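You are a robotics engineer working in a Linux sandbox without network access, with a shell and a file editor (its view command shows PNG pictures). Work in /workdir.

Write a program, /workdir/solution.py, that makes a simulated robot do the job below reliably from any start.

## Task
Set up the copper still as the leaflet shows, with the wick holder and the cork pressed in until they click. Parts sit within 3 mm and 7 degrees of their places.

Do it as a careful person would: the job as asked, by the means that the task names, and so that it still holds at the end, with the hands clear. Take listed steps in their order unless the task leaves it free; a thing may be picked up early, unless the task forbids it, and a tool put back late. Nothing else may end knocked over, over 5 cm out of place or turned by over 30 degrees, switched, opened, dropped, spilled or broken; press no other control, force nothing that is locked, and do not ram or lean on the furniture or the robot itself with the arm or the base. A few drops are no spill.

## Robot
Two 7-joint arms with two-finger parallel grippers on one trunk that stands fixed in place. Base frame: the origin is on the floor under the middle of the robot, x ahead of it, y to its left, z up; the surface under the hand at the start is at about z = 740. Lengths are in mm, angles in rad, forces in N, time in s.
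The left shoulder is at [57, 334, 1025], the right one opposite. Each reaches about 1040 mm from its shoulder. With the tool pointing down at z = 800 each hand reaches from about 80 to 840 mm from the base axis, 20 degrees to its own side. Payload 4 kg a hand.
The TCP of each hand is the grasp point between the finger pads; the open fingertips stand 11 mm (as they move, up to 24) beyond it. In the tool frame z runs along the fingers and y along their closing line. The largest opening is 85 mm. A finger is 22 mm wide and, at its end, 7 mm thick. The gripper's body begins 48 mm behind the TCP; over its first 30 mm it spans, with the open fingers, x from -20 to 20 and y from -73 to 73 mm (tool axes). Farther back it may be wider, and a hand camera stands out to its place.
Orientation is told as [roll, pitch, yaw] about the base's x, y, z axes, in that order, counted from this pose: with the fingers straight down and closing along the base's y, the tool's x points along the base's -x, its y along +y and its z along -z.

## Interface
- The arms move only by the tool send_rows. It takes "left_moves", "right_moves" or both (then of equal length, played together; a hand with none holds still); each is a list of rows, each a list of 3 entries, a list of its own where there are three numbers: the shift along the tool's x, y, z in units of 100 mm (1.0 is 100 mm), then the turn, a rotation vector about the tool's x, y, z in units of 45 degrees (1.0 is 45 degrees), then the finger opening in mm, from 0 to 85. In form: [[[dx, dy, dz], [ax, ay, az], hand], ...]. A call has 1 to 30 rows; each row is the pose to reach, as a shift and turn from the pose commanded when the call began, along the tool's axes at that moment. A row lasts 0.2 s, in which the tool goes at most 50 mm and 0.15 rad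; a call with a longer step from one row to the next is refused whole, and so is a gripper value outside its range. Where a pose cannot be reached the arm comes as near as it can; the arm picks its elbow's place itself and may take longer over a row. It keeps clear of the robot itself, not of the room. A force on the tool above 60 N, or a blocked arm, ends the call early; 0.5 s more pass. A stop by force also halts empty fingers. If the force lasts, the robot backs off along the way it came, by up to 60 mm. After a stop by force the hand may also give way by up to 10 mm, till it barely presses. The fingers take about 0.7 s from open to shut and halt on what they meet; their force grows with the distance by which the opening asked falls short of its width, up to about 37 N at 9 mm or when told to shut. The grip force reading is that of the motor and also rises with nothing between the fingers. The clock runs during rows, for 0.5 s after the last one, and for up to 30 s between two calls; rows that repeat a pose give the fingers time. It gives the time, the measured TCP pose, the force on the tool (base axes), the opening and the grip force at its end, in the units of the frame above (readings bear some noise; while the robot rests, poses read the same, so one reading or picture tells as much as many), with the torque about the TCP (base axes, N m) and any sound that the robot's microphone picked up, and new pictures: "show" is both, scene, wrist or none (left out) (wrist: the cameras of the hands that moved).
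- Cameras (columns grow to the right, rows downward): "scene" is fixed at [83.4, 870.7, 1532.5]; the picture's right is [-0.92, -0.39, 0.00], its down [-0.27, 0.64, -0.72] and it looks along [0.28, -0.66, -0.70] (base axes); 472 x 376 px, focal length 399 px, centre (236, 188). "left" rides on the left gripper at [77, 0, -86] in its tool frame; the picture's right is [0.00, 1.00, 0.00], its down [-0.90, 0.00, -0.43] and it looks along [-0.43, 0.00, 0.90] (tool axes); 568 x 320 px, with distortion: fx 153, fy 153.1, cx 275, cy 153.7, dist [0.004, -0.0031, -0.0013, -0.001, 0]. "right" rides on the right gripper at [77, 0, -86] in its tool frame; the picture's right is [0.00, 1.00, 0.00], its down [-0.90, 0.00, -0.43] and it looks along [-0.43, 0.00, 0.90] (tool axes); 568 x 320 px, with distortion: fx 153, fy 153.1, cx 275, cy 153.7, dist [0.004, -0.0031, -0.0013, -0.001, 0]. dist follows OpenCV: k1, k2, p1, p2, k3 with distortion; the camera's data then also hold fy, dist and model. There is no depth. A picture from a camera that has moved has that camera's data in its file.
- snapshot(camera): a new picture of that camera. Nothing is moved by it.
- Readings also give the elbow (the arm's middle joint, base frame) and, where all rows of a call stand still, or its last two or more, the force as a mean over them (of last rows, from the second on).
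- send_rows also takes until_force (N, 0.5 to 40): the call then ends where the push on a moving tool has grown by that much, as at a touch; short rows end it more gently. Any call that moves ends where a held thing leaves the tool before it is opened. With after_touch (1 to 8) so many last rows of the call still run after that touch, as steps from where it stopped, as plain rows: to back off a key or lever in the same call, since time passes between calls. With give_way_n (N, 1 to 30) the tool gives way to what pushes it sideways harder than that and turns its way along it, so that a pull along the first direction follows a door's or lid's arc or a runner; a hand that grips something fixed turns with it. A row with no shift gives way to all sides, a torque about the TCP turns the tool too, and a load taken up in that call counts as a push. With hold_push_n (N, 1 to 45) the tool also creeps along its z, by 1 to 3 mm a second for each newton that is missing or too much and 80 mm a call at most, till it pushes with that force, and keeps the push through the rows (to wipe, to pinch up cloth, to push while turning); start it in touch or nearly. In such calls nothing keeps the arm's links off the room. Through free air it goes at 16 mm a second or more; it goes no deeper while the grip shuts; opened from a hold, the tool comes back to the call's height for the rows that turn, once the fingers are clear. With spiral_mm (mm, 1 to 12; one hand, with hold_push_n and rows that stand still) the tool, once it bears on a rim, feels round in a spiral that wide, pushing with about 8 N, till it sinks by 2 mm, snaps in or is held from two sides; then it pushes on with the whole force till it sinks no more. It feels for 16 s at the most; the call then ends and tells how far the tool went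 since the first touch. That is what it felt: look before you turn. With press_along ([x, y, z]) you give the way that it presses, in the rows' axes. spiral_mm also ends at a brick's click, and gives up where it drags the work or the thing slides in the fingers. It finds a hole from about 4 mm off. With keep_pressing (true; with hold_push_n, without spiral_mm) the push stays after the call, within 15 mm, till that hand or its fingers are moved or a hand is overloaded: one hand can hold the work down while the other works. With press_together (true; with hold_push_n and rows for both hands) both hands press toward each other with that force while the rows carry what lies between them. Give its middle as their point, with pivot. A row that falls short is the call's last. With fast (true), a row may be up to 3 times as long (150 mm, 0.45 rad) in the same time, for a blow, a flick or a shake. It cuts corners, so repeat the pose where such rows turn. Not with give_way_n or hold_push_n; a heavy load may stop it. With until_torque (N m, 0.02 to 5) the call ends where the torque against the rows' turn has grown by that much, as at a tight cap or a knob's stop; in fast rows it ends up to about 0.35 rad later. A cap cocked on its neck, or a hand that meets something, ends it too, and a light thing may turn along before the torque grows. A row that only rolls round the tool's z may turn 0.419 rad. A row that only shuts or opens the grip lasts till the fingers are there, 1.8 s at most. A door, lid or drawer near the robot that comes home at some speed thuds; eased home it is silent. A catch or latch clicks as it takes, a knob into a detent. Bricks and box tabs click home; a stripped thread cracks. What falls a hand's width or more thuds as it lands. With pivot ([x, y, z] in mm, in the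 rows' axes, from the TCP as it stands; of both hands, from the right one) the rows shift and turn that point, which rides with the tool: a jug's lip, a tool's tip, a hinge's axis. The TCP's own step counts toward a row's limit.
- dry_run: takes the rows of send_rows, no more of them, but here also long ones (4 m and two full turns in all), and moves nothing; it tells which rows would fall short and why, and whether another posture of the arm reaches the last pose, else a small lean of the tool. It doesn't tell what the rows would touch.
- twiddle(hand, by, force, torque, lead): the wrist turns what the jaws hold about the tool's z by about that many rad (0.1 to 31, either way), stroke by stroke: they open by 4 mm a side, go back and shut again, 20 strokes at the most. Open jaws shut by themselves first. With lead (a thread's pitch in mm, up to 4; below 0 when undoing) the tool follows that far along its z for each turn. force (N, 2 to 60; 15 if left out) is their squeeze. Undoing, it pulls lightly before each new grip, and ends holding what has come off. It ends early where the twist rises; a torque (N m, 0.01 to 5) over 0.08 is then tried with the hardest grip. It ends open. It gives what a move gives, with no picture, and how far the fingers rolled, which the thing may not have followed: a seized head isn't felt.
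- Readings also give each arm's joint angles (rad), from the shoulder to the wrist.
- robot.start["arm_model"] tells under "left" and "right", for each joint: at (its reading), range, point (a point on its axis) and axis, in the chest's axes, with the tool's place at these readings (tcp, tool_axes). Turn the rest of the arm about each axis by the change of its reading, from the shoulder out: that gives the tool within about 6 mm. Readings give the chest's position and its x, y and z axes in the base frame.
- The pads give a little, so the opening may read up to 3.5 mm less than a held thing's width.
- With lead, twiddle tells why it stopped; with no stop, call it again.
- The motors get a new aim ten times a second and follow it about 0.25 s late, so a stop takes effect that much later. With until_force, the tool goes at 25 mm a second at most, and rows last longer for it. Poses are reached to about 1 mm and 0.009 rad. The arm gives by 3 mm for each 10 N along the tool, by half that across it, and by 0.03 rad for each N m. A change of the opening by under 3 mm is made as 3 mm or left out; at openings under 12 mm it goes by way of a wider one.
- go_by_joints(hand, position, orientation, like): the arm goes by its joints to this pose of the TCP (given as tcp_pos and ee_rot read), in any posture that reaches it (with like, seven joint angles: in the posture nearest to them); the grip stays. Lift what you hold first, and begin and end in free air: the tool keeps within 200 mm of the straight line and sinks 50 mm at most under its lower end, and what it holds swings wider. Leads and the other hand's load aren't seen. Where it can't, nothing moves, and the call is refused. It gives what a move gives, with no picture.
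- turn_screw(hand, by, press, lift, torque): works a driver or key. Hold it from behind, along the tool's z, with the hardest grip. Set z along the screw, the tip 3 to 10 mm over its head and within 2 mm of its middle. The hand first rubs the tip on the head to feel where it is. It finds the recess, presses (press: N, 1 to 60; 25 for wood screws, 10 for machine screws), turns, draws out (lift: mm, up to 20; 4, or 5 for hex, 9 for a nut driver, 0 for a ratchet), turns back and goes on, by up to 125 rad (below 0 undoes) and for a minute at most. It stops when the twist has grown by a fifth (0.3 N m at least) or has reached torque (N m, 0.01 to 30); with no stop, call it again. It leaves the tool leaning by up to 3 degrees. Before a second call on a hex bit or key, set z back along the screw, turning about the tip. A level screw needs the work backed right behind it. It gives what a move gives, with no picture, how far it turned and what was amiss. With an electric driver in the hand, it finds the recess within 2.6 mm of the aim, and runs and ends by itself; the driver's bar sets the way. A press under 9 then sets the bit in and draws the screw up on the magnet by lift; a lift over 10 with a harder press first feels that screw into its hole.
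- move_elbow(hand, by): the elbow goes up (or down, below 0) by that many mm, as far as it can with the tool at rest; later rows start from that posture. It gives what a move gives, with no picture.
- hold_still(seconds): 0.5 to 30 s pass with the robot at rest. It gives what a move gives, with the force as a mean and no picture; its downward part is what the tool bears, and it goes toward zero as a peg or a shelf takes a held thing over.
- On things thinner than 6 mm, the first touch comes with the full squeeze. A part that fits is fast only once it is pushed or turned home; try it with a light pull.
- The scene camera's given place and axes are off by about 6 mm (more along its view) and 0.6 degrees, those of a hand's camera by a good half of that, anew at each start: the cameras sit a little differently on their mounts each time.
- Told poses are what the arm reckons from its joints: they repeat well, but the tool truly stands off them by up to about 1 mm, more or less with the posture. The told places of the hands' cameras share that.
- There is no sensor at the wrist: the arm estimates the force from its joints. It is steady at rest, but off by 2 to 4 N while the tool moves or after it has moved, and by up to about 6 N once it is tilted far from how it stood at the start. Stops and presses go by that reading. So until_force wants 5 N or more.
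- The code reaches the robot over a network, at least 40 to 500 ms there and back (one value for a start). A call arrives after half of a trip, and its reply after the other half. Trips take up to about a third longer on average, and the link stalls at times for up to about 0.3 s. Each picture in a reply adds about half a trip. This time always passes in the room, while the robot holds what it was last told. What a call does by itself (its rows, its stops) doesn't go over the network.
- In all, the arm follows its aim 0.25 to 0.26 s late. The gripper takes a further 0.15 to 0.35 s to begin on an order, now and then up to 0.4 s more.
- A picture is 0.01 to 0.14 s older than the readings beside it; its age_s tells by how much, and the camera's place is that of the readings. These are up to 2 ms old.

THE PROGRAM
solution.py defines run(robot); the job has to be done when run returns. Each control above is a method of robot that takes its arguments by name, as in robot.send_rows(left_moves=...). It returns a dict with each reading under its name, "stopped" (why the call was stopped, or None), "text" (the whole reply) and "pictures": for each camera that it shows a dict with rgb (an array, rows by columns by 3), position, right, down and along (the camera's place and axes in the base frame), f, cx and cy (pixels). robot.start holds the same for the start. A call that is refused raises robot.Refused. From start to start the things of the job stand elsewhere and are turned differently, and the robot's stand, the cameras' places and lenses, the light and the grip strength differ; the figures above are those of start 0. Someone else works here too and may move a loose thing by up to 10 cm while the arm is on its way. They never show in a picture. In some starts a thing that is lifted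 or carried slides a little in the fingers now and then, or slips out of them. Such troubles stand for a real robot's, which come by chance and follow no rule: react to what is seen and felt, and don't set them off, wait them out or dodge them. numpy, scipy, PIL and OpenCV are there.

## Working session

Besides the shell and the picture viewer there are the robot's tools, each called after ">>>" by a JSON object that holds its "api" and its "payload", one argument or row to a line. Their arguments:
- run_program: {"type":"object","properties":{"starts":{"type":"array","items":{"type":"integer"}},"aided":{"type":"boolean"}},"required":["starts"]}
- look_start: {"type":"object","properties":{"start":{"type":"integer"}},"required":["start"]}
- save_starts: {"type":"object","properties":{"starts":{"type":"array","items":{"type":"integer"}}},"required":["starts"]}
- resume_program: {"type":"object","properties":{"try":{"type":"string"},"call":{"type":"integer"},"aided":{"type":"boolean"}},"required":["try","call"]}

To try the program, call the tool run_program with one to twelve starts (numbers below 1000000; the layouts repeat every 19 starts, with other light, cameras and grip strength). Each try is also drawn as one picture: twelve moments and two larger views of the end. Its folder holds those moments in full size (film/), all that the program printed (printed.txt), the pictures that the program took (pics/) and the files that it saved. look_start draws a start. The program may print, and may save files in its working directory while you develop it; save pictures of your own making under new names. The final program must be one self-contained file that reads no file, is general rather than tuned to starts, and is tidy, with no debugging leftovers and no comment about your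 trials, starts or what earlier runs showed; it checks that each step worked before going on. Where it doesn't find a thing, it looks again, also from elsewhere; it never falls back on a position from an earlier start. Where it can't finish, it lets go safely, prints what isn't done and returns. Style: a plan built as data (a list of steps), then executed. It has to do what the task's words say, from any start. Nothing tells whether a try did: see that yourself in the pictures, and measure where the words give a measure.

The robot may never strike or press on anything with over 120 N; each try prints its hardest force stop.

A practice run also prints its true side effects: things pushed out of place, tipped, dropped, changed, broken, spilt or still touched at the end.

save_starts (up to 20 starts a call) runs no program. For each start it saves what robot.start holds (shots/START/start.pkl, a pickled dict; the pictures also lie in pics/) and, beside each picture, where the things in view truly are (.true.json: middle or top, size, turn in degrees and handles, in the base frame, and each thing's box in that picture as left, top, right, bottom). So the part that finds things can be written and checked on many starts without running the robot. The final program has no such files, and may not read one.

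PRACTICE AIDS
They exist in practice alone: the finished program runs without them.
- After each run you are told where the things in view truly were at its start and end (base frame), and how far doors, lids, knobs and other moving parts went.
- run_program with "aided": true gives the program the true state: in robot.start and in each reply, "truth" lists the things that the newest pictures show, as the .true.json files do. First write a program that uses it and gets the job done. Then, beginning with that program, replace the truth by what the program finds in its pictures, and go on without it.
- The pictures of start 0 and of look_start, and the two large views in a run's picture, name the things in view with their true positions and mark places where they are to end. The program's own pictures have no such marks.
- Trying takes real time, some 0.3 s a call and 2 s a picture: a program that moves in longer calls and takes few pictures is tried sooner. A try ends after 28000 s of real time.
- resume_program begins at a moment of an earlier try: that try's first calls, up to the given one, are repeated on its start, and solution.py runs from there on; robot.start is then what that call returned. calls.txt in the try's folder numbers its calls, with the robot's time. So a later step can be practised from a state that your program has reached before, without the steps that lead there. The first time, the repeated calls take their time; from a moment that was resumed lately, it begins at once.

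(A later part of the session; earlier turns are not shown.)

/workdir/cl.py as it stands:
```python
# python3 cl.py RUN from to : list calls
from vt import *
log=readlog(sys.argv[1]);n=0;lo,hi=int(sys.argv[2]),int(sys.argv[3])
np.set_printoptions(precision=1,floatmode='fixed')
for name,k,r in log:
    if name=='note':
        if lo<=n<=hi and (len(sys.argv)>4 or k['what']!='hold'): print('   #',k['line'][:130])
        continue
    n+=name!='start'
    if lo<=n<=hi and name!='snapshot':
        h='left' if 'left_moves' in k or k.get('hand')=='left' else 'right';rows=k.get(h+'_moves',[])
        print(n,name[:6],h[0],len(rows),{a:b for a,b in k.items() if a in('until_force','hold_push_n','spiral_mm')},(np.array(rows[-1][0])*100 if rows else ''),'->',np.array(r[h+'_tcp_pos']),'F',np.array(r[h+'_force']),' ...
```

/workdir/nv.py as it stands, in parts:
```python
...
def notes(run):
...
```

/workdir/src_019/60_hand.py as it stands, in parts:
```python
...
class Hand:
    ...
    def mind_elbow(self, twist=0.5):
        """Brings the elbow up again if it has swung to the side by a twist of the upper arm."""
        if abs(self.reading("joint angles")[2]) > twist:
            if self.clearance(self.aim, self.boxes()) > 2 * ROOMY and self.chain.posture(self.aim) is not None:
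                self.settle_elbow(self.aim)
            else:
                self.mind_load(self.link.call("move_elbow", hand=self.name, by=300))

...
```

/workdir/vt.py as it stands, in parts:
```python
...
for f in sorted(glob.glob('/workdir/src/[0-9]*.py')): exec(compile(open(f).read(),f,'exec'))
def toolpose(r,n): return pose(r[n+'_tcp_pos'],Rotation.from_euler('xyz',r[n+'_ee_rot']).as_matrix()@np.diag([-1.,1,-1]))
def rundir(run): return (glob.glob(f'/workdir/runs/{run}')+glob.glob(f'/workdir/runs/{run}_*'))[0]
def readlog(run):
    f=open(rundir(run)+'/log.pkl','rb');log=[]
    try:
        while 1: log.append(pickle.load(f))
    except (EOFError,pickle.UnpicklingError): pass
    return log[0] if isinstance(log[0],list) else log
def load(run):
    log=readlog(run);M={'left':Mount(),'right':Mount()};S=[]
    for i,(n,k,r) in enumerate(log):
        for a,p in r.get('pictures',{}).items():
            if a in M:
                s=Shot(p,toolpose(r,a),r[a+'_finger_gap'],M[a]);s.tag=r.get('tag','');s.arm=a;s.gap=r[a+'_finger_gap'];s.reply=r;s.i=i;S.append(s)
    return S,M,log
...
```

```bash
cd /workdir && cat src/10_shape.py src/30_camera.py; cat src/20_models.py | cut -c1-170
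```

```text
# ---------------------------------------------------------------- shapes

GREEN, WOOD, COPPER, BRASS, IRON, STEEL, WHITE, BLUE, PURPLE, HOLE = range(10)
SHINY = (COPPER, BRASS, STEEL)


def mirrors_table(rays, normals, up):
    """Where a shiny face with these normals shows the table rather than its own colour."""
    return (rays - 2 * (rays * normals).sum(-1, keepdims=True) * normals) @ up < -0.05


@dataclass
class Lathe:
    """A turned surface: rows (radius, height, material of the face that follows),
    outward along the underside, up the outside and inward over the top."""
    rows: list
    origin: tuple = (0, 0, 0)
    axis: tuple = (0, 0, 1)
    exact: bool = True      # False: only a stand-in for the true surface, with no edges to fit


@dataclass
class Block:
    low: tuple
    high: tuple
    material: int


def rod(start, end, radius, material):
    along = np.subtract(end, start)
    length = np.linalg.norm(along)
    return Lathe([(radius, 0, material), (radius, length, material)], np.array(start, float), along / length)


def skin(low, high, step):
    """Points on the faces of a box, a step apart at most."""
    ticks = [np.linspace(a, b, int((b - a) / step) + 2) for a, b in zip(low, high)]
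    grid = np.stack(np.meshgrid(*ticks), -1).reshape(-1, 3)
    return grid[((grid == low) | (grid == high)).any(1)]


class Shape:
    """Turned surfaces and blocks in a frame of their own."""

    def __init__(self, *pieces):
        self.lathes = [p for p in pieces if isinstance(p, Lathe)]
        self.blocks = [p for p in pieces if isinstance(p, Block)]
        self.wooden = any(block.material == WOOD for block in self.blocks)
        faces = []
        for lathe in self.lathes:
            axis = unit(lathe.axis)
            for (r0, z0, material), (r1, z1, _) in zip(lathe.rows, lathe.rows[1:]):
                faces.append([*(lathe.origin + axis * z0), *axis, r0, r1 - r0, (z1 - z0) or 2e-3, material])
        faces = np.array(faces).reshape(-1, 10)
        self.base, self.axis = faces[:, :3], faces[:, 3:6]
        self.radius, self.widening, self.rise = faces[:, 6:9].T
        self.materials = np.r_[faces[:, 9], [b.material for b in self.blocks], -1].astype(int)
        self.points = self._surface(3.0)
        self.middle = (self.points.min(0) + self.points.max(0)) / 2
        self.centre = self.points.mean(0)      # of its mass, nearly
        self.reach = np.linalg.norm(self.points - self.middle, axis=1).max()

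    def _surface(self, step):
        clouds = []
        for base, axis, r, dr, dz in zip(self.base, self.axis, self.radius, self.widening, self.rise):
            e1, e2 = across(axis)
            for s in np.linspace(0, 1, int(np.hypot(dr, dz) / step) + 2):
                a = np.linspace(0, 2 * np.pi, int(6.3 * (r + s * dr) / step) + 1, endpoint=False)[:, None]
                clouds.append(base + axis * s * dz + (r + s * dr) * (np.cos(a) * e1 + np.sin(a) * e2))
        for block in self.blocks:
            clouds.append(skin(block.low, block.high, max(step, np.linalg.norm(np.subtract(block.high, block.low)) / 55)))
        cloud = np.vstack(clouds)
        return cloud[np.unique(np.round(cloud / (0.7 * step)), axis=0, return_index=True)[1]]

    def cast(self, eye, rays):
        """Distance to and number of the face that each unit ray meets first (inf and -1 for none)."""
        offset = eye - self.base
        oz, dz = (offset * self.axis).sum(1), rays @ self.axis.T
        slope = self.widening / self.rise
        r0 = self.radius + slope * oz
        a = 1 - dz ** 2 * (1 + slope ** 2)
        b = rays @ offset.T - dz * (oz + slope * r0)
        c = (offset ** 2).sum(1) - oz ** 2 - r0 ** 2
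        with np.errstate(all="ignore"):
            root = np.sqrt(b * b - a * c)
            hits = np.full(a.shape, np.inf)
            for t in ((-b - root) / a, (-b + root) / a):
                s = (oz + t * dz) / self.rise
                hits = np.where((s >= 0) & (s <= 1) & (t > 0) & (t < hits), t, hits)
            columns = [hits]
            for block in self.blocks:
                t0, t1 = (block.low - eye) / rays, (block.high - eye) / rays
                enter, leave = np.minimum(t0, t1).max(1), np.maximum(t0, t1).min(1)
                columns.append(np.where((enter <= leave) & (enter > 0), enter, np.inf)[:, None])
        hits = np.hstack(columns)
        distance = hits.min(1)
        return distance, np.where(np.isfinite(distance), hits.argmin(1), -1)

    def normals(self, points, faces):
        """The outward normals at points on turned faces."""
        faces = np.clip(faces, 0, len(self.base) - 1)
        offsets, axes = points - self.base[faces], self.axis[faces]
        outward = unit(offsets - axes * (offsets * axes).sum(1, keepdims=True))
        return unit(outward * self.rise[faces, None] - axes * self.widening[faces, None])

    def outline(self, eye, up, step):
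        """Points on the creases and the contour that face the eye, the lines' ways there,
        and how plainly they show (up to 1)."""
        points, ways, plain = [], [], []

        def line(start, end, how_plain=1.0):
            count = max(1, int(np.linalg.norm(end - start) / step))
            points.append(start + np.outer((np.arange(count) + 0.5) / count, end - start))
            ways.append(np.tile(unit(end - start), (count, 1)))
            plain.append(np.full(count, how_plain))

        for lathe in (lathe for lathe in self.lathes if lathe.exact):
            axis = unit(lathe.axis)
            e1, e2 = across(axis)
            rows = np.array(lathe.rows, float)
            local = np.array([e1, e2, axis]) @ (eye - lathe.origin)
            away, bearing = np.hypot(local[0], local[1]) + 1e-9, np.arctan2(local[1], local[0])
            run = unit(np.diff(rows[:, :2], axis=0))
            limit = run[:, 1] * rows[:-1, 0] + run[:, 0] * (local[2] - rows[:-1, 1])
            for i, (r, z, material) in enumerate(rows):
                if r > 0.5 and 0 < i < len(run):
                    a = np.linspace(0, 2 * np.pi, max(8, int(6.3 * r / step)), endpoint=False)
                    facing = [run[k, 1] * away * np.cos(a - bearing) > limit[k] for k in (i - 1, i)]
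                    crease = run[i - 1] @ run[i] < 0.75 or rows[i - 1, 2] != material
                    shows = (facing[0] | facing[1]) if crease else (facing[0] != facing[1])
                    out = np.outer(np.cos(a[shows]), e1) + np.outer(np.sin(a[shows]), e2)
                    points.append(lathe.origin + axis * z + r * out)
                    ways.append(np.outer(np.cos(a[shows]), e2) - np.outer(np.sin(a[shows]), e1))
                    rays, bright = unit(points[-1] - eye), False
                    for k, seen in zip((i - 1, i), facing):
                        normals = out * run[k, 1] - axis * run[k, 0]
                        dim = mirrors_table(rays, normals, up) if rows[k, 2] in SHINY else normals @ up < 0.2
                        bright = bright | (seen[shows] & ~dim)
                    plain.append(np.where(bright, 1.0, 0.25))
                if i < len(run) and run[i, 1] > 0 and abs(limit[i]) < run[i, 1] * away:
                    for side in (-1, 1):
                        a = bearing + side * np.arccos(limit[i] / (run[i, 1] * away))
                        out = np.cos(a) * e1 + np.sin(a) * e2
                        line(*(lathe.origin + axis * h + out * q for q, h, _ in rows[i:i + 2]),
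                             0.6 if material in SHINY else 1.0)
        for block in self.blocks:
            (x0, y0, _), (x1, y1, top) = block.low, block.high
            corners = np.array([[x0, y0, top], [x1, y0, top], [x1, y1, top], [x0, y1, top]], float)
            for i in range(4):
                line(corners[i - 1], corners[i])
        points, ways, plain = np.vstack(points), np.vstack(ways), np.concatenate(plain)
        distance = np.linalg.norm(points - eye, axis=1)
        shows = self.cast(eye, unit(points - eye))[0] > distance - 1.5
        return points[shows], ways[shows], plain[shows]



# ---------------------------------------------------------------- pictures

GAMMA = 2.2


@dataclass
class Mount:
    """What has to be added to the told place and axes of a hand camera (in its own axes)."""
    fix: np.ndarray = field(default_factory=lambda: np.eye(4))


class Shot:
    """A picture of a hand camera, freed of distortion, with what maps between it and the room."""

    def __init__(self, picture, tool, gap, mount, holding=False):
        self.tool, self.mount = tool, mount
        axes = np.array([picture["right"], picture["down"], picture["along"]], float).T
        self.told = pose(picture["position"], Rotation.from_matrix(axes).as_matrix())
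        self.lens = np.array([[picture["f"], 0, picture["cx"] - 0.5],      # whole numbers are the pixels' middles here
                              [0, picture.get("fy", picture["f"]), picture["cy"] - 0.5], [0, 0, 1]], float)
        self.size = picture["rgb"].shape[1::-1]
        maps = cv2.initUndistortRectifyMap(self.lens, np.array(picture.get("dist", np.zeros(5)), float), None,
                                           self.lens, self.size, cv2.CV_32FC2)[0]
        self.rgb = sample(np.ascontiguousarray(picture["rgb"]), maps, cv2.INTER_CUBIC)
        boxes = np.vstack([finger_boxes(gap), HAND_BOXES[:1]])
        if holding:      # as little as may be is left out next to what is held
            boxes[:5, 0, 1], boxes[5:10, 1, 1] = boxes[:5, 0, 1].clip(gap / 2), boxes[5:10, 1, 1].clip(None, -gap / 2)
            boxes[10, 1, 0] = 24
        self.blind = ((maps < 2) | (maps > np.subtract(self.size, 3))).any(2)
        self.blind |= self.cover(carry(tool, corners(boxes)), 0 if holding else 2)

    @cached_property
    def materials(self):
        return materials_in(self)

    @cached_property
    def light(self):
        """The picture in amounts of light, in which a blurred edge lies where the sharp one does."""
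        return cv2.GaussianBlur((self.rgb.astype(np.float32) / 255) ** GAMMA, (0, 0), 0.6)

    @cached_property
    def grain(self):
        """How plain an edge there is at each pixel, as a vector at twice the angle of its normal."""
        gx, gy = [cv2.Sobel(self.light, cv2.CV_32F, *order, scale=1 / 8) for order in ((1, 0), (0, 1))]
        xx, yy, xy = (gx * gx).sum(2), (gy * gy).sum(2), (gx * gy).sum(2)
        usual = 0.5 * (xx + yy) + 0.7 * cv2.GaussianBlur(xx + yy, (0, 0), 1.5) + faint(self.light) ** 2 / 4
        return np.dstack([xx - yy, 2 * xy]) / usual[..., None] * ~self.blind[..., None]

    @property
    def camera(self):
        return self.told @ self.mount.fix

    @property
    def eye(self):
        return self.camera[:3, 3]

    @property
    def matrix(self):
        return self.lens @ inverse(self.camera)[:3]

    def project(self, points):
        """Pixels of points in the room; points that are not in front land far outside."""
        matrix = self.matrix
        flat = points @ matrix[:, :3].T + matrix[:, 3]
        return flat[..., :2] / np.maximum(flat[..., 2:], 1e-2)

    def rays(self, pixels):
        return unit((pixels @ np.eye(2, 3) + UP) @ (self.camera[:3, :3] @ np.linalg.inv(self.lens)).T)

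    def sees(self, pixels):
        u, v = np.moveaxis(np.round(pixels).astype(int), -1, 0)
        inside = (u >= 0) & (u < self.size[0]) & (v >= 0) & (v < self.size[1])
        return inside & ~self.blind[np.where(inside, v, 0), np.where(inside, u, 0)]

    def cover(self, clouds, margin):
        """The pixels that the convex hulls of these clouds of points take up."""
        mask = np.zeros(self.size[::-1], np.uint8)
        for cloud in clouds:
            cloud = cloud[carry(inverse(self.camera), cloud)[:, 2] > 8]
            if len(cloud):
                cv2.fillConvexPoly(mask, cv2.convexHull(np.round(self.project(cloud)).astype(np.int32)), 1)
        return cv2.dilate(mask, np.ones((2 * margin + 1,) * 2, np.uint8)) > 0


def faint(light):
    """The step in light that makes a faint edge at these colours."""
    grey = np.maximum(light.mean(-1), 0.004)
    return GAMMA * grey * (0.1 + 0.024 * grey ** (-1 / GAMMA))


def disc(radius):
    return cv2.getStructuringElement(cv2.MORPH_ELLIPSE, (2 * int(radius + 0.5) + 1,) * 2)


def sample(image, pixels, how=cv2.INTER_LINEAR):
    return cv2.remap(image, pixels.astype(np.float32), None, how, borderMode=cv2.BORDER_REPLICATE)


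# ---------------------------------------------------------------- fitting shapes to edges

NARROW = (3, 2, 1.5, 1, 1)      # how far from the outline edges are sought, round by round (pixels)
WIDE = (7, 5, 4, *NARROW)


def hidden(points, eye, things):
    """Which points lie behind one of these things."""
    distances, rays = np.linalg.norm(points - eye, axis=1), unit(points - eye)
    behind = np.zeros(len(points), bool)
    for thing in things:
        close = np.linalg.norm(np.cross(rays, thing.middle - eye), axis=1) < thing.shape.reach
        if close.any():
            met = thing.shape.cast(carry(inverse(thing.pose), eye), rays[close] @ thing.pose[:3, :3])[0]
            behind[close] |= met < distances[close] - 1.5
    return behind


def edges_near(shot, shape, place, spread, hiders=()):
    """For the shape's outline in one picture: its points in the room, their normals in the picture,
    how far along these the likeliest edge lies (pixels), how strong it is, and how plain it should be."""
    eye = carry(inverse(place), shot.eye)
    step = 2.0 * np.linalg.norm(eye - shape.middle) / shot.lens[0, 0]
    points, ways, plain = shape.outline(eye, place[2, :3], max(step, shape.reach / 60))
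    points, ways = carry(place, points), ways @ place[:3, :3].T
    keep = shot.sees(shot.project(points)) & (points[:, 2] > TABLE + 0.5)
    keep &= ~hidden(points, shot.eye, hiders)
    points, ways, plain = points[keep], ways[keep], plain[keep]
    pixels = shot.project(points)
    if not len(points):
        return points, pixels, plain, plain, plain
    normals = unit(shot.project(points + 0.1 * ways) - pixels)[:, ::-1] * [1, -1]
    offsets = np.arange(-2.5 * spread - 1, 2.5 * spread + 1.01, 0.25)
    colours = sample(shot.light, pixels[:, None] + offsets[:, None] * normals[:, None], cv2.INTER_CUBIC)
    slope = np.linalg.norm(colours[:, 4:] - colours[:, :-4], axis=2)
    before, here, after = slope[:, :-2], slope[:, 1:-1], slope[:, 2:]
    peak = (here >= before) & (here > after)
    found = offsets[3:-3] + 0.125 * (after - before) / np.maximum(2 * here - before - after, 1e-3)
    strength = here ** 2 / (here ** 2 + faint(colours[:, 3:-3]) ** 2)
    liking = peak * strength * np.exp(-0.5 * (found / spread) ** 2)
    best = np.arange(len(points)), liking.argmax(1)
    return points, normals, np.where(peak[best], found[best], 0), (peak * strength)[best], plain


def moved(place, motion, centre):
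    """The pose after a shift motion[:3] and a turn motion[3:] about the centre."""
    rotation = turn(motion[3:])
    return pose(centre + rotation @ (place[:3, 3] - centre) + motion[:3], rotation @ place[:3, :3])


def pixel_rates(shot, points, normals, centre):
    """How fast each point moves along its normal with the six parts of a motion about the centre."""
    here = shot.project(points)
    rates = np.stack([((shot.project(points + 0.01 * e) - here) * normals).sum(1) * 100 for e in np.eye(3)], 1)
    return np.hstack([rates, np.cross(points - centre, rates)])


def fit(shape, place, shots, slack, hiders=(), spreads=NARROW, frame=None, mount=None):
    """Moves a shape till its outline lies on the pictures' edges; returns its pose and the share of
    the outline that does.  slack: how far it is likely to be off along and about the axes of the frame
    (the room's if left out).  With a mount, the camera's seat on the hand is corrected as well."""
    axes, centre = (np.eye(3), carry(place, shape.middle)) if frame is None else (frame[:3, :3], frame[:3, 3])
    slack = np.r_[slack, [8, 8, 8, 0.01, 0.01, 0.01] if mount else np.zeros(6)]
    to_room = np.kron(np.eye(2), axes)
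    state, support = np.zeros(12), 0.0
    for spread in spreads:
        now = moved(place, to_room @ (state * slack)[:6], centre)
        normal, pull, found, count = np.eye(12), -state, 0.0, 1e-9
        for shot in shots:
            points, normals, misses, trust, plain = edges_near(shot, shape, now, spread, hiders)
            rates = np.hstack([pixel_rates(shot, points, normals, centre) @ to_room,
                               -pixel_rates(shot, points, normals, shot.eye) @ np.kron(np.eye(2), shot.camera[:3, :3])])
            rates *= slack
            weights = (trust * plain) ** 2 / (1 + (misses / (0.7 * spread)) ** 2)
            normal, pull = normal + rates.T @ (rates * weights[:, None]), pull + rates.T @ (weights * misses)
            found, count = found + (trust * np.exp(-0.5 * misses ** 2)) @ plain ** 2, count + plain @ plain
        change = np.linalg.solve(normal, pull)
        state, support = state + change, found / count
        if mount:
            mount.fix = mount.fix @ pose((change * slack)[6:9], turn((change * slack)[9:]))
    return moved(place, to_room @ (state * slack)[:6], centre), support


# ---------------------------------------------------------------- the kit, as measured

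def turned(*rows):
    return Shape(Lathe(list(rows)))


def thirds(radius, x=0.0, z=0.0):
    return [np.array([x + radius * np.cos(a), radius * np.sin(a), z]) for a in np.radians([90, 210, 330])]


def collar(outer, inner, low, high, material, origin=(0, 0, 0), chamfer=0.0):
    bore = [(inner + chamfer, high, material), (inner, high - chamfer, HOLE)] if chamfer else [(inner, high, material)]
    return Lathe([(outer, low, material), (outer, high, material), *bore, (inner, low, HOLE)], origin)


def drilled(x, radius, z):
    return Lathe([(radius + 1, z + 0.1, WOOD), (radius, z + 0.1, HOLE), (0, z + 0.1, HOLE)], (x, 0, 0))


def joined(*placed):
    """One shape out of pairs of a shape and where its origin lies."""
    return Shape(*[replace(lathe, origin=np.add(lathe.origin, at)) for shape, at in placed for lathe in shape.lathes],
                 *[Block(np.add(block.low, at), np.add(block.high, at), block.material)
                   for shape, at in placed for block in shape.blocks])


BOILER_X, COOLER_X = -62.0, 72.0
BOARD = Shape(
    Block((-134.2, -69.35, 0), (134.2, 69.35, 17.7), WOOD),
    collar(25.7, 23.4, 18, 21.5, BRASS, (BOILER_X, 0, 0)),
    collar(20.8, 18.4, 18, 21.5, BRASS, (COOLER_X, 0, 0)),
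    *[collar(9, 5, 18, 32, BRASS, at, 1.5) for at in thirds(52, BOILER_X)],
    *[collar(8.2, 4.6, 18, 26, BRASS, at, 1.5) for at in thirds(38, COOLER_X)])
LEG_RACK = Shape(Block((-66.5, -17, 0), (253.5, 17, 26), WOOD),
                 *[drilled(x, r, 26) for x, r in ((93, 6.6), (140, 6.6), (187, 2.6), (234, 4.8))])
PIPE_RACK = Shape(Block((-89.3, -26, 0), (155, 26, 30.5), WOOD), drilled(127, 4.5, 30.5),
                  Lathe([(10, 30.5, WOOD), (10, 54, WOOD)], (-67, 0, 0), exact=False))
LEAFLET = Shape(Block((0, -210, -220), (302, 210, 0), STEEL))
LEAFLET_FOOT = Shape(Block((0, -210, -1), (110, 210, 0), STEEL))
LEAFLET_REST = pose((0, 0, 10), turn([0, -1.04, 0]))

LAMP = turned((0, 0, BRASS), (22, 0, BRASS), (22, 13, BRASS), (20.5, 16, BRASS), (10.2, 19, BRASS),
              (10.2, 27, BRASS), (7, 27, HOLE), (7, 18, HOLE), (0, 18, HOLE))
FLASK = turned((0, 0, BLUE), (17, 0, BLUE), (17, 32, BLUE), (15, 36, BLUE), (9, 42, BLUE), (9, 50, BLUE),
               (5.4, 50, HOLE), (5.4, 30, HOLE), (0, 30, HOLE))
WICK = turned((0, 0, BRASS), (5.3, 0, BRASS), (6.3, 1, BRASS), (6.3, 8, BRASS), (9, 8, BRASS), (9, 18, BRASS),
              (3.9, 18, STEEL), (3.9, 25, STEEL), (0, 25, STEEL))
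FUNNEL = turned((0, 0, STEEL), (4, 0, STEEL), (4, 12, STEEL), (8, 12, STEEL), (17, 24, STEEL), (17, 33, STEEL),
                (15, 33, STEEL), (15, 26, STEEL), (9, 17, STEEL), (0, 13, STEEL))
LEG = turned((0, 0, IRON), (4.5, 0, IRON), (4.5, 12, IRON), (7.4, 12, IRON), (7.4, 52, IRON), (4.5, 52, IRON),
             (4.5, 62.8, IRON), (3.3, 64, IRON), (0, 64, IRON))
TRIVET = Shape(collar(44.7, 40, 0, 11.7, IRON), *[collar(9.5, 5.4, 0, 11.7, IRON, at) for at in thirds(52)])
TRIPOD = Shape(
    Lathe([(20.2, 81, IRON), (28.2, 81, IRON), (28.2, 92, IRON), (20.2, 92, IRON), (20.2, 81, IRON)]),
    *[rod(a, b, 3.8, IRON) for foot, knee, hip in zip(thirds(38), thirds(38, z=20), thirds(27, z=83))
      for a, b in ((foot, knee), (knee, hip))])
BOILER = turned((0, 0, COPPER), (38, 0, COPPER), (38, 7, COPPER), (43.5, 7, COPPER), (46.6, 15, COPPER),
                (48.5, 23, COPPER), (49, 31, COPPER), (45.2, 39, COPPER), (39.3, 46, COPPER), (29, 53, BRASS),
                (29, 69, BRASS), (27, 69, BRASS), (26.8, 55.2, BRASS), (22.9, 55.2, COPPER), (0, 55, COPPER))
CAN = turned((0, 0, COPPER), (20, 0, COPPER), (20, 8, COPPER), (29.3, 8, COPPER), (29.3, 86, BRASS),
             (29.3, 94, BRASS), (26.9, 94, COPPER), (26.9, 10, COPPER), (0, 10, COPPER))
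SIEVE = turned((0, 0, STEEL), (25.3, 0, STEEL), (25.3, 4, STEEL), (6, 4, STEEL), (6, 17, STEEL), (0, 17, STEEL))
COIL = Shape(
    Lathe([(0, 0, BRASS), (3.5, 0, BRASS), (3.5, 22.5, BRASS), (10.5, 22.5, BRASS), (10.5, 25.5, BRASS), (0, 25.5, BRASS)]),
    Lathe([(0, 29, COPPER), (20.5, 32, COPPER), (20.5, 89, COPPER), (8, 92, COPPER)], exact=False),
    Lathe([(8.9, 92, BRASS), (8.9, 126, BRASS), (6, 126, HOLE), (6, 116, HOLE), (0, 116, HOLE)]))
COLUMN = turned((19.6, 0, BRASS), (25.5, 0, BRASS), (25.5, 10, BRASS), (29, 10, COPPER), (29, 56, COPPER),
                (27, 56, COPPER), (27, 18, COPPER), (19.6, 18, HOLE), (19.6, 0, HOLE))
LID = turned((9.4, 0, BRASS), (25.5, 0, BRASS), (25.5, 6, BRASS), (29.5, 6, BRASS), (29.5, 8.5, BRASS),
             (13.8, 8.5, BRASS), (13.8, 19.5, BRASS), (9.4, 19.5, HOLE), (9.4, 0, HOLE))
BASKET = turned((0, 0, STEEL), (23.5, 0, HOLE), (22.8, 25, PURPLE), (5.8, 25, HOLE), (5.8, 46, STEEL), (0, 46, STEEL))
DOME = turned((0, 40, COPPER), (23.2, 12, COPPER), (23.2, 0, BRASS), (25.5, 0, BRASS), (25.5, 10, BRASS), (29, 10, COPPER), (33.1, 18, COPPER),
              (35, 24, COPPER), (32.3, 30, COPPER), (28, 36, COPPER), (10.4, 46.9, BRASS), (10.4, 60, BRASS),
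              (6.6, 60, HOLE), (6.6, 48, HOLE), (0, 48, HOLE))
PIPE_RUN = [(-58, 0, 41.5), (-7.3, 0, 48.8), (57.5, 0, 43.4), (67, 0, 35.2), (67, 0, 18)]
PIPE_HEAD = Shape(
    Lathe([(0, 22, BRASS), (5.5, 22, BRASS), (5.5, 32, BRASS), (10.2, 32, BRASS), (10.2, 58, BRASS),
           (6.3, 58, HOLE), (6.3, 49, HOLE), (0, 49, HOLE)], (-67, 0, 0)))
PIPE = Shape(
    *PIPE_HEAD.lathes,
    *[rod(a, b, 5, COPPER) for a, b in zip(PIPE_RUN, PIPE_RUN[1:])],
    Lathe([(0, 0, BRASS), (4.2, 0, BRASS), (4.2, 9, BRASS), (8.5, 9, BRASS), (8.5, 18, BRASS), (0, 18, BRASS)], (67, 0, 0)))
CORK = turned((0, 0, WOOD), (5.2, 0, WOOD), (6.2, 1, WOOD), (6.2, 9, WOOD), (9.4, 9, WOOD), (9.4, 22, WOOD),
              (3.8, 22, WOOD), (2.5, 20.5, HOLE), (0, 20.5, HOLE))
THERMOMETER = turned((0, 0, STEEL), (2, 0, STEEL), (2, 22, STEEL), (14.7, 22, STEEL), (14.7, 32, WHITE), (0, 32, WHITE))
```

```bash
cd /workdir && export OMP_NUM_THREADS=1 OPENBLAS_NUM_THREADS=1; python3 cl.py 019_start310 160 176 | cut -c1-200; python3 cl.py 019_start310 508 521 x | cut -c1-200;  python3 cl.py 019_start309 285 303 | cut -c1-200; python3 cl.py 019_start311 655 680 x| cut -c1-200;python3 cl.py 019_start311 864 869 | cut -c1-200
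```

```text
160 send_r l 15 {} [16.7 63.8 -7.5] -> [391.7 306.5 807.6] F [-2.6 -0.3 -0.7] g 35.5 t 331.4  []
161 go_by_ l 0 {}  -> [391.8 306.2 807.8] F [-4.0  0.0  1.8] g 35.5 t 333.9  []
163 send_r l 12 {} [ 22.0 -26.1 -25.2] -> [360.0 309.3 836.0] F [-0.2  0.0  0.6] g 35.5 t 337.2  []
164 go_by_ l 0 {}  -> [360.4 309.4 835.9] F [-1.9  0.7  1.5] g 35.5 t 340.1  []
   # 165 sight wick holder 0.51 [-0.5 -0.0  0.0] -0.9
   # 165 plan relay0 left [2.4 1.6 1.5] tilts [33.0 57.0] w 18 33 33
166 send_r l 2 {} [77.2 -0.1 -5.9] -> [359.6 375.0 793.4] F [-0.8 -0.7  2.7] g 32.3 t 342.8  []
   # 167 hover 0.62 [ 0.4  0.2 -0.2]
168 send_r l 5 {'until_force': 9} [13.5  0.0 21.0] -> [359.7 373.8 768.7] F [-2.6  1.2  3.6] g 32.3 t 344.5  []
169 send_r l 1 {} [0.0 0.0 0.0] -> [359.7 373.9 768.9] F [-2.8  1.2  3.6] g 17.9 t 345.9  []
   # 169 grip [-0.4 -0.1  0.2] [-0.4 -0.1 -0.0] gap -0.1 [-2.8  1.2  3.6]
   # 169 gripped
170 send_r l 3 {} [-19.0   0.0 -29.7] -> [359.6 374.4 804.6] F [-2.7 -0.8  0.1] g 17.9 t 347.3  []
172 send_r l 23 {} [  30.2   68.2 -102.6] -> [429.9 453.8 874.5] F [-1.9  0.0  0.1] g 17.9 t 352.9  []
173 send_r l 15 {} [  0.3 -60.1  80.1] -> [474.4 504.4 799.4] F [0.8 1.4 3.2] g 17.9 t 356.5  []
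174 move_e l 0 {}  -> [473.9 504.1 800.6] F [-0.8  0.6  2.9] g 0.0 t 359.0  ['left hand out of reach, approached as far as the arm can: row 1']
   # 174 TROUBLE the wick holder slipped out of the fingers
175 send_r l 7 {} [ 59.9 -10.8 -89.1] -> [473.6 505.9 803.9] F [1.0 0.6 1.7] g 0.0 t 359.8 stopped in row 1 (left hand): the held thing  []
   # 175 TROUBLE the left arm was stopped: stopped in row 1 (left hand): the held thing left the tool; the commanded pose is now the me
176 send_r l 1 {} [ 8.2  0.0 -5.7] -> [473.7 505.8 813.5] F [0.3 0.9 1.2] g 0.0 t 360.6  []
   # 508 leaning 0.54 0.54
   # 508 examine coil 0.54 [ 333.8 -432.9  761.1] moved [-3.4 -2.0  0.6] tilt [90.0 90.0  1.0]
509 send_r r 8 {} [-57.8  50.0 -29.5] -> [ 274.2 -453.9  868.0] F [-1.3 -0.2 -0.3] g 21.8 t 923.1  []
510 go_by_ r 0 {}  -> [ 275.7 -453.9  868.0] F [-0.9 -1.0  0.1] g 21.8 t 925.3  []
512 send_r r 1 {} [35.3  0.0  0.9] -> [ 305.6 -443.3  853.3] F [-1.2 -0.6  0.1] g 21.8 t 927.1  []
   # 513 sight coil 0.77 [ 0.4 -0.2  0.0] -0.5
   # 513 plan relay90 right [0.8 0.2 0.2] tilts [24.0 25.0] w 42 57 57
514 send_r r 1 {} [44.4  0.4 11.5] -> [ 340.0 -431.4  825.8] F [-2.0 -0.3 -0.6] g 57.6 t 929.4  []
   # 515 hover 0.72 [-0.7 -0.5  0.3]
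516 send_r r 11 {'until_force': 9} [22.4  3.6 50.1] -> [ 339.2 -431.9  770.9] F [-1.1  0.2  0.7] g 57.6 t 932.4  []
517 send_r r 1 {} [0.0 0.0 0.0] -> [ 339.2 -431.8  771.2] F [-0.8  0.0  0.8] g 41.6 t 934.1  []
   # 517 grip [-0.7  0.4 -0.0] [-0.8  0.3 -0.3] gap -0.4 [-0.8  0.0  0.8]
   # 517 gripped
518 send_r r 4 {} [-22.7  -3.6 -50.6] -> [ 339.5 -431.6  826.5] F [-1.6 -0.3 -1.1] g 41.6 t 936.3  []
   # 519 hold  gap -0.4
520 send_r r 7 {} [ 90.9 -60.0 -24.8] -> [ 388.4 -368.0  818.1] F [-2.8 -1.3 -2.0] g 1.3 t 938.1 stopped in row 6 (right hand): the held thing []
   # 520 TROUBLE the coil slipped out of the fingers
521 send_r r 4 {} [-23.1  -0.8 -49.9] -> [ 388.8 -367.9  873.3] F [-0.9  0.1 -1.9] g 0.0 t 939.5  ['heard: thud']
286 send_r r 7 {} [-31.5 -59.7  -1.9] -> [ 452.1 -282.9  825.7] F [1.5 1.4 0.1] g 35.1 t 591.0  []
288 send_r r 14 {} [ 87.4 -34.0   8.1] -> [ 409.1 -201.1  808.3] F [0.4 0.7 1.9] g 35.1 t 594.6  []
   # 289 examine wick holder 0.71 [ 442.9 -197.9  749.0] moved [-0.2  0.5  0.0] tilt [90.0 90.0  2.0]
290 send_r r 15 {} [-187.5   83.6 -195.2] -> [ 344.7 -290.1 1070.4] F [ 1.0  0.0 -0.7] g 35.1 t 602.8  []
291 go_by_ r 0 {}  -> [ 662.9 -247.0 1443.5] F [ 2.1  3.3 -1.3] g 35.1 t 606.2  []
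292 go_by_ l 0 {}  -> [ 344.6  399.8 1070.4] F [1.4 0.2 0.3] g 48.9 t 609.6  []
293 send_r l 23 {} [463.6 -28.4 197.0] -> [373.4 -64.4 872.5] F [-0.5  2.4 -0.3] g 48.9 t 614.9  []
294 send_r l 5 {} [ 24.7 151.4  68.9] -> [ 382.8 -218.7  807.1] F [-0.8  2.5  1.4] g 48.9 t 616.6  []
296 send_r l 5 {} [19.8 -0.0  2.1] -> [ 401.5 -212.5  808.3] F [-1.2 -0.1  2.4] g 48.9 t 618.5  []
   # 297 sight wick holder 0.67 [ 2.2 -1.7  0.0] 3.5
   # 297 plan relay0 left [2.4 1.8 1.3] tilts [33.0 57.0] w 18 33 33
298 move_e l 0 {}  -> [ 401.8 -212.2  808.2] F [-0.8 -1.8  0.3] g 48.9 t 621.2  ['left hand out of reach, approached as far as the arm can: row 1']
299 send_r l 23 {} [  28.6 -597.8 -296.2] -> [ 344.9  400.0 1070.5] F [-0.5  1.5  0.1] g 32.7 t 626.5  []
300 go_by_ l 0 {}  -> [ 344.9  399.9 1070.2] F [-0.3  1.0  0.4] g 32.7 t 628.0  []
   # 300 TROUBLE the left arm finds no free way
301 go_by_ l 0 {}  -> [ 650.8  476.2 1444.0] F [ 1.3  2.7 -2.8] g 32.7 t 631.4  []
302 go_by_ r 0 {}  -> [ 344.6 -290.2 1070.3] F [0.6 0.4 0.9] g 35.1 t 634.8  []
303 send_r r 8 {} [ 64.8 121.3 261.2] -> [ 466.0 -225.9  809.2] F [0.4 1.1 1.5] g 35.1 t 637.9  []
656 send_r r 6 {} [ 36.6   0.0 -21.2] -> [ 516.8 -203.2  852.8] F [-0.6 -1.0 -0.4] g 0.0 t 1327.8  []
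   # 657 sight coil 0.58 [ 0.8 -0.5  0.0] -0.0
   # 657 plan  right [0.9 1.5 1.1] tilts [33.0 57.0] w 17.8 32.8 32.8
658 send_r r 23 {} [ 30.5   0.1 -88.9] -> [ 467.7 -165.6  923.5] F [-1.2 -0.2  1.6] g 32.8 t 1335.7  []
659 send_r r 16 {} [-46.3 -18.6  97.0] -> [ 448.3 -151.1  816.2] F [-1.4 -0.6  2.4] g 32.8 t 1339.5  []
660 move_e r 0 {}  -> [ 448.2 -151.0  816.0] F [0.3 0.6 1.1] g 32.8 t 1342.4  ['right hand out of reach, approached as far as the arm can: row 1']
   # 661 hover 0.61 [ 0.1 -0.2  0.1]
662 send_r r 8 {'until_force': 9} [-21.6   0.0  33.7] -> [ 448.7 -151.0  775.4] F [-1.7 -0.2  2.3] g 32.8 t 1344.9  []
663 send_r r 1 {} [0.0 0.0 0.0] -> [ 448.7 -150.9  775.7] F [-1.6  0.0  2.4] g 18.1 t 1346.3  []
   # 663 grip [-0.3 -0.3  0.9] [-0.1 -0.4  0.6] gap 0.3 [-1.6  0.0  2.4]
   # 663 gripped
664 send_r r 5 {} [ 35.1   0.0 -54.7] -> [ 448.2 -151.1  841.5] F [ 0.8 -1.3 -1.3] g 18.1 t 1348.0  []
   # 665 slip 0.02 [ 4.0  0.0 -0.0] 0.0
   # 665 hold slid gap 0.3
666 send_r r 23 {} [239.6  64.4 -72.9] -> [ 538.1 -300.6 1031.7] F [-1.4 -1.7 -0.9] g 18.1 t 1354.5  []
667 send_r r 17 {} [ 114.4 -219.6  -75.4] -> [ 499.0  -51.5 1091.8] F [ 0.3 -0.9  0.7] g 18.1 t 1358.6  []
   # 668 slip 0.09 [ 7.0 -0.0 -0.0] 0.0
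   # 668 hold slid gap 0.3
669 send_r r 1 {} [ 3.8  0.0 -5.9] -> [ 495.6  -46.2 1090.8] F [-1.2 -0.7  0.9] g 18.1 t 1360.1  []
   # 670 hold  gap 0.3
   # 670 aside 0.3
671 send_r r 24 {'until_force': 9} [97.4 -0.3 63.0] -> [ 495.5  -45.9 1014.4] F [-0.2 -0.3  0.6] g 18.1 t 1365.2 stopped in row 19 (right hand): the force on  []
672 send_r r 30 {'until_force': 6} [32.4 -0.1 21.0] -> [495.2 -46.5 978.7] F [ 0.9 -2.3  2.7] g 18.1 t 1372.1 stopped in row 30 (right hand): the force on  []
   # 672 insert err [ 0.1 -0.1] left 18.4 [ 0.9 -2.3  2.7] [25.0 51.0 33.0] True
673 send_r r 10 {'hold_push_n': 8} [0.0 0.0 0.0] -> [495.1 -46.5 978.6] F [ 1.6 -2.8  6.4] g 18.1 t 1374.7  []
   # 673 push [ 0.0 -0.1 18.3] [ 1.6 -2.8  6.4] 3 []
674 send_r r 24 {'hold_push_n': 8} [0.0 0.0 0.0] -> [495.8 -46.3 978.2] F [-0.1 -3.5  9.1] g 18.1 t 1380.2  []
   # 674 wiggle [ 0.7  0.1 17.9] [-0.1 -3.5  9.1] 6 []
675 send_r r 10 {'hold_push_n': 8, 'spiral_mm': 4} [0.0 0.0 0.0] -> [493.6 -47.0 976.9] F [ 0.3 -4.0  9.3] g 18.1 t 1397.0  []
   # 675 spiral [-1.5 -0.6 16.6] [ 0.3 -4.0  9.3] 17 ['the right tool went since the first touch: [-2.2, -0.6, -1.3]']
   # 675 TROUBLE the coil does not go in
676 send_r r 8 {} [-92.9   0.3 -59.0] -> [ 494.3  -46.5 1082.9] F [-0.7 -0.9  1.3] g 18.1 t 1399.3  []
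677 go_by_ r 0 {}  -> [ 493.4  -47.1 1086.5] F [-1.6 -0.2 -0.1] g 18.1 t 1400.2  []
   # 677 TROUBLE put back 
678 send_r r 23 {} [  33.8 -179.6  137.6] -> [ 419.8 -236.9  984.6] F [-0.3 -0.2 -0.6] g 18.1 t 1405.9  []
679 send_r r 14 {} [ 22.6 -81.6 136.8] -> [ 448.2 -150.8  851.0] F [-0.2 -1.5  0.7] g 18.1 t 1409.3  []
   # 680 hold  gap 0.3
   # 680 aside 0.9
865 send_r r 14 {} [ -79.4  227.9 -143.1] -> [ 346.8 -146.5 1020.4] F [-0.3  1.5  0.2] g 10.4 t 1777.2  []
866 go_by_ l 0 {}  -> [ 344.3  400.2 1070.4] F [-0.3  1.0  0.0] g 36.0 t 1780.7  []
867 send_r l 21 {} [484.3 142.3  12.1] -> [ 203.2  -85.3 1058.2] F [ 1.7 -0.3  0.0] g 36.0 t 1787.7  []
   # 867 TROUBLE go_by_joints was refused: it found no way there; nothing moved
868 send_r r 5 {} [  0.0  19.2 -62.1] -> [ 346.8 -146.5 1085.3] F [-3.2  0.1 -0.1] g 9.9 t 1789.6  []
   # 868 TROUBLE go_by_joints was refused: it found no way there; nothing moved
869 send_r r 4 {} [  0.0  16.3 -52.5] -> [ 346.7 -146.5 1140.2] F [-0.2 -1.0 -0.3] g 9.9 t 1791.3  []
   # 869 TROUBLE go_by_joints was refused: it found no way there; nothing moved
```

```bash
cd /workdir && export OMP_NUM_THREADS=1 OPENBLAS_NUM_THREADS=1; cat > t88.py <<'EOF'
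# collects all examine cases -> cases.pkl
from nv import *
out=[]
for d in sorted(glob.glob('runs/01[6-9]_*')):
    N,log=notes(d[5:])
    for n,k,pics in N:
        if k['what']=='examine':
            nm,P=k['show'][0]
            out.append(dict(run=d[5:],n=n,name=nm,before=k.get('before',P),after=P,q=float(k['line'].split(nm)[1].split()[0]),pics=[(a,p,{x:y for x,y in r.items() if x.startswith(a)}) for a,p,r in pics],state=k['state']))
pickle.dump(out,open('cases.pkl','wb'));print(len(out))
import collections
print(collections.Counter((c['name'],c['q']>.42) for c in out))
EOF
python3 t88.py; ls -la cases.pkl; cat > t89.py <<'EOF'
from vt import *
for d in sorted(glob.glob('runs/01[6-9]_*')):
  log=readlog(d[5:]);n=0;last=None
  for name,k,r in log:
    if name=='note': st=k['state'];continue
    n+=name!='start'
    if name=='move_elbow' and st and k['hand'] in st['loads']: print(d[5:],n,st['loads'][k['hand']][0],last[k['hand']+'_finger_gap'],r[k['hand']+'_finger_gap'],np.round(np.subtract(r[k['hand']+'_tcp_pos'],last[k['hand']+'_tcp_pos']),1))
    last=r
EOF
python3 t89.py
```

```text
271
Counter({('pipe', True): 55, ('wick holder', True): 47, ('coil', True): 47, ('pipe', False): 25, ('funnel', False): 13, ('can', True): 11, ('cork', True): 9, ('trivet', True): 7, ('lid', True): 6, ('lamp', True): 6, ('sieve', True): 5, ('thermometer', False): 5, ('dome', True): 4, ('trivet', False): 4, ('flask', False): 4, ('tripod', True): 3, ('basket', True): 3, ('flask', True): 3, ('column', True): 3, ('thermometer', True): 2, ('first leg', True): 2, ('boiler', True): 2, ('funnel', True): 2, ('cork', False): 1, ('coil', False): 1, ('second leg', True): 1})
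-rw-r--r-- 1 agent agent 445406053 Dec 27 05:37 cases.pkl
016_start100 168 wick holder 18.0 18.0 [ 1.1  0.4 -0.3]
016_start100 450 coil 18.0 18.0 [-0.1  0.5 -0.4]
016_start100 582 pipe 10.1 10.1 [ 0.2 -0.5  0.3]
016_start102 185 wick holder 17.6 17.6 [ 0.  -0.1 -0.1]
016_start102 486 coil 17.6 17.6 [-0.3  0.4 -0.5]
016_start105 138 wick holder 18.0 18.0 [-0.3  0.2  0.2]
016_start105 161 wick holder 17.6 17.6 [ 0.1 -0.1  0.1]
016_start105 524 coil 17.2 17.2 [-0.4 -0.1  0.5]
016_start106 142 wick holder 24.3 24.3 [-0.1 -0.1  0.4]
016_start106 160 wick holder 17.7 17.7 [0.1 0.  0.4]
016_start106 232 wick holder 24.3 24.3 [ 0.4 -0.1 -0.1]
016_start106 251 wick holder 18.1 18.1 [-0.1 -0.3  0.4]
016_start106 506 coil 17.7 17.7 [-0.2  0.7  0.1]
016_start106 600 basket 12.0 12.0 [ 0.  -0.1 -0.2]
016_start108 94 lamp 19.9 19.9 [-0.3 -0.8  0.1]
016_start108 123 flask 33.6 33.6 [0.2 0.4 0.2]
016_start108 165 wick holder 17.5 17.5 [-0.5 -0.8  0.4]
016_start110 145 wick holder 17.9 17.9 [0.4 0.3 0.1]
016_start110 561 coil 17.9 17.9 [0.3 0.5 0.9]
016_start98 166 wick holder 18.0 18.0 [-0.1 -0.1 -0.4]
016_start98 431 coil 18.0 18.0 [ 0.8 -0.7 -0.1]
017_start200 170 wick holder 17.9 17.9 [-0.1 -0.2 -0.2]
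017_start200 482 coil 17.9 17.9 [ 0.  -0.1 -0.2]
017_start200 509 column 58.4 58.4 [ 0.6 -0.6  0.6]
017_start200 608 dome 20.8 20.8 [ 0.2 -0.1  0. ]
017_start201 452 coil 17.7 17.7 [ 0.2 -0.8 -0.5]
017_start201 641 cork 18.4 18.4 [ 0.2 -0.8 -0.5]
017_start205 146 wick holder 18.0 18.0 [0.2 0.8 0.1]
017_start206 393 sieve 12.0 12.0 [-0.3  0.   0.2]
017_start207 470 can 57.6 57.6 [-0.8 -0.4 -1.6]
017_start207 623 can 57.6 57.6 [-0.3 -0.1 -1.4]
018_start300 131 lamp 44.0 44.0 [-0.1  0.1 -0.4]
018_start300 135 lamp 44.0 44.0 [ 0.  -0.5 -0.3]
018_start300 222 wick holder 18.0 18.0 [ 0.3  1.  -0.9]
018_start300 546 coil 41.6 41.6 [ 0.1  0.2 -0.1]
018_start300 926 pipe 10.4 10.4 [0.2 0.1 0.5]
018_start301 178 wick holder 18.0 18.0 [ 0.1 -0.3  0. ]
018_start301 468 can 58.3 58.3 [-0.4 -0.4 -0.3]
018_start301 492 can 57.7 57.7 [-0.3  0.5  0. ]
018_start301 514 can 58.0 58.0 [0.2 0.2 0.4]
018_start301 602 coil 18.0 18.0 [ 0.  -0.1  0. ]
018_start301 819 cork 18.8 18.8 [0.2 0.1 0.4]
018_start303 704 coil 18.0 18.0 [ 0.8 -0.3 -0.5]
018_start303 990 cork 18.4 18.4 [-0.5  0.3  0.1]
018_start304 211 wick holder 24.4 24.4 [-0.4 -0.1 -0.7]
018_start304 240 wick holder 18.0 18.0 [-0.2  0.   0.3]
018_start304 932 dome 20.8 20.8 [0.4 0.  0. ]
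018_start305 91 lamp 20.0 20.0 [ 0.4  0.  -0.2]
018_start307 180 wick holder 17.7 17.7 [-0.1  0.1  0.3]
019_start309 321 wick holder 18.1 18.1 [0.1 0.3 0.3]
019_start310 91 lamp 19.5 19.5 [0.9 0.7 0.1]
019_start310 174 wick holder 17.9 0.0 [-0.5 -0.3  1.2]
019_start310 211 wick holder 17.9 17.9 [-0.2  0.2  0.3]
019_start310 220 wick holder 33.3 33.3 [-0.3 -0.6 -0.4]
019_start313 511 column 57.4 57.4 [-0.3  0.4 -0.1]
019_start314 170 wick holder 85.3 85.3 [ 0.1 -0.1  0. ]
019_start314 188 wick holder 18.1 18.1 [ 0.  -0.5  0.3]
019_start314 528 column 58.4 58.4 [ 0.6 -0.6  1.1]
019_start315 487 coil 17.6 17.6 [-0.5 -0.3  0.4]
019_start315 641 pipe 10.4 10.4 [-0.1 -0.1 -0.1]
```

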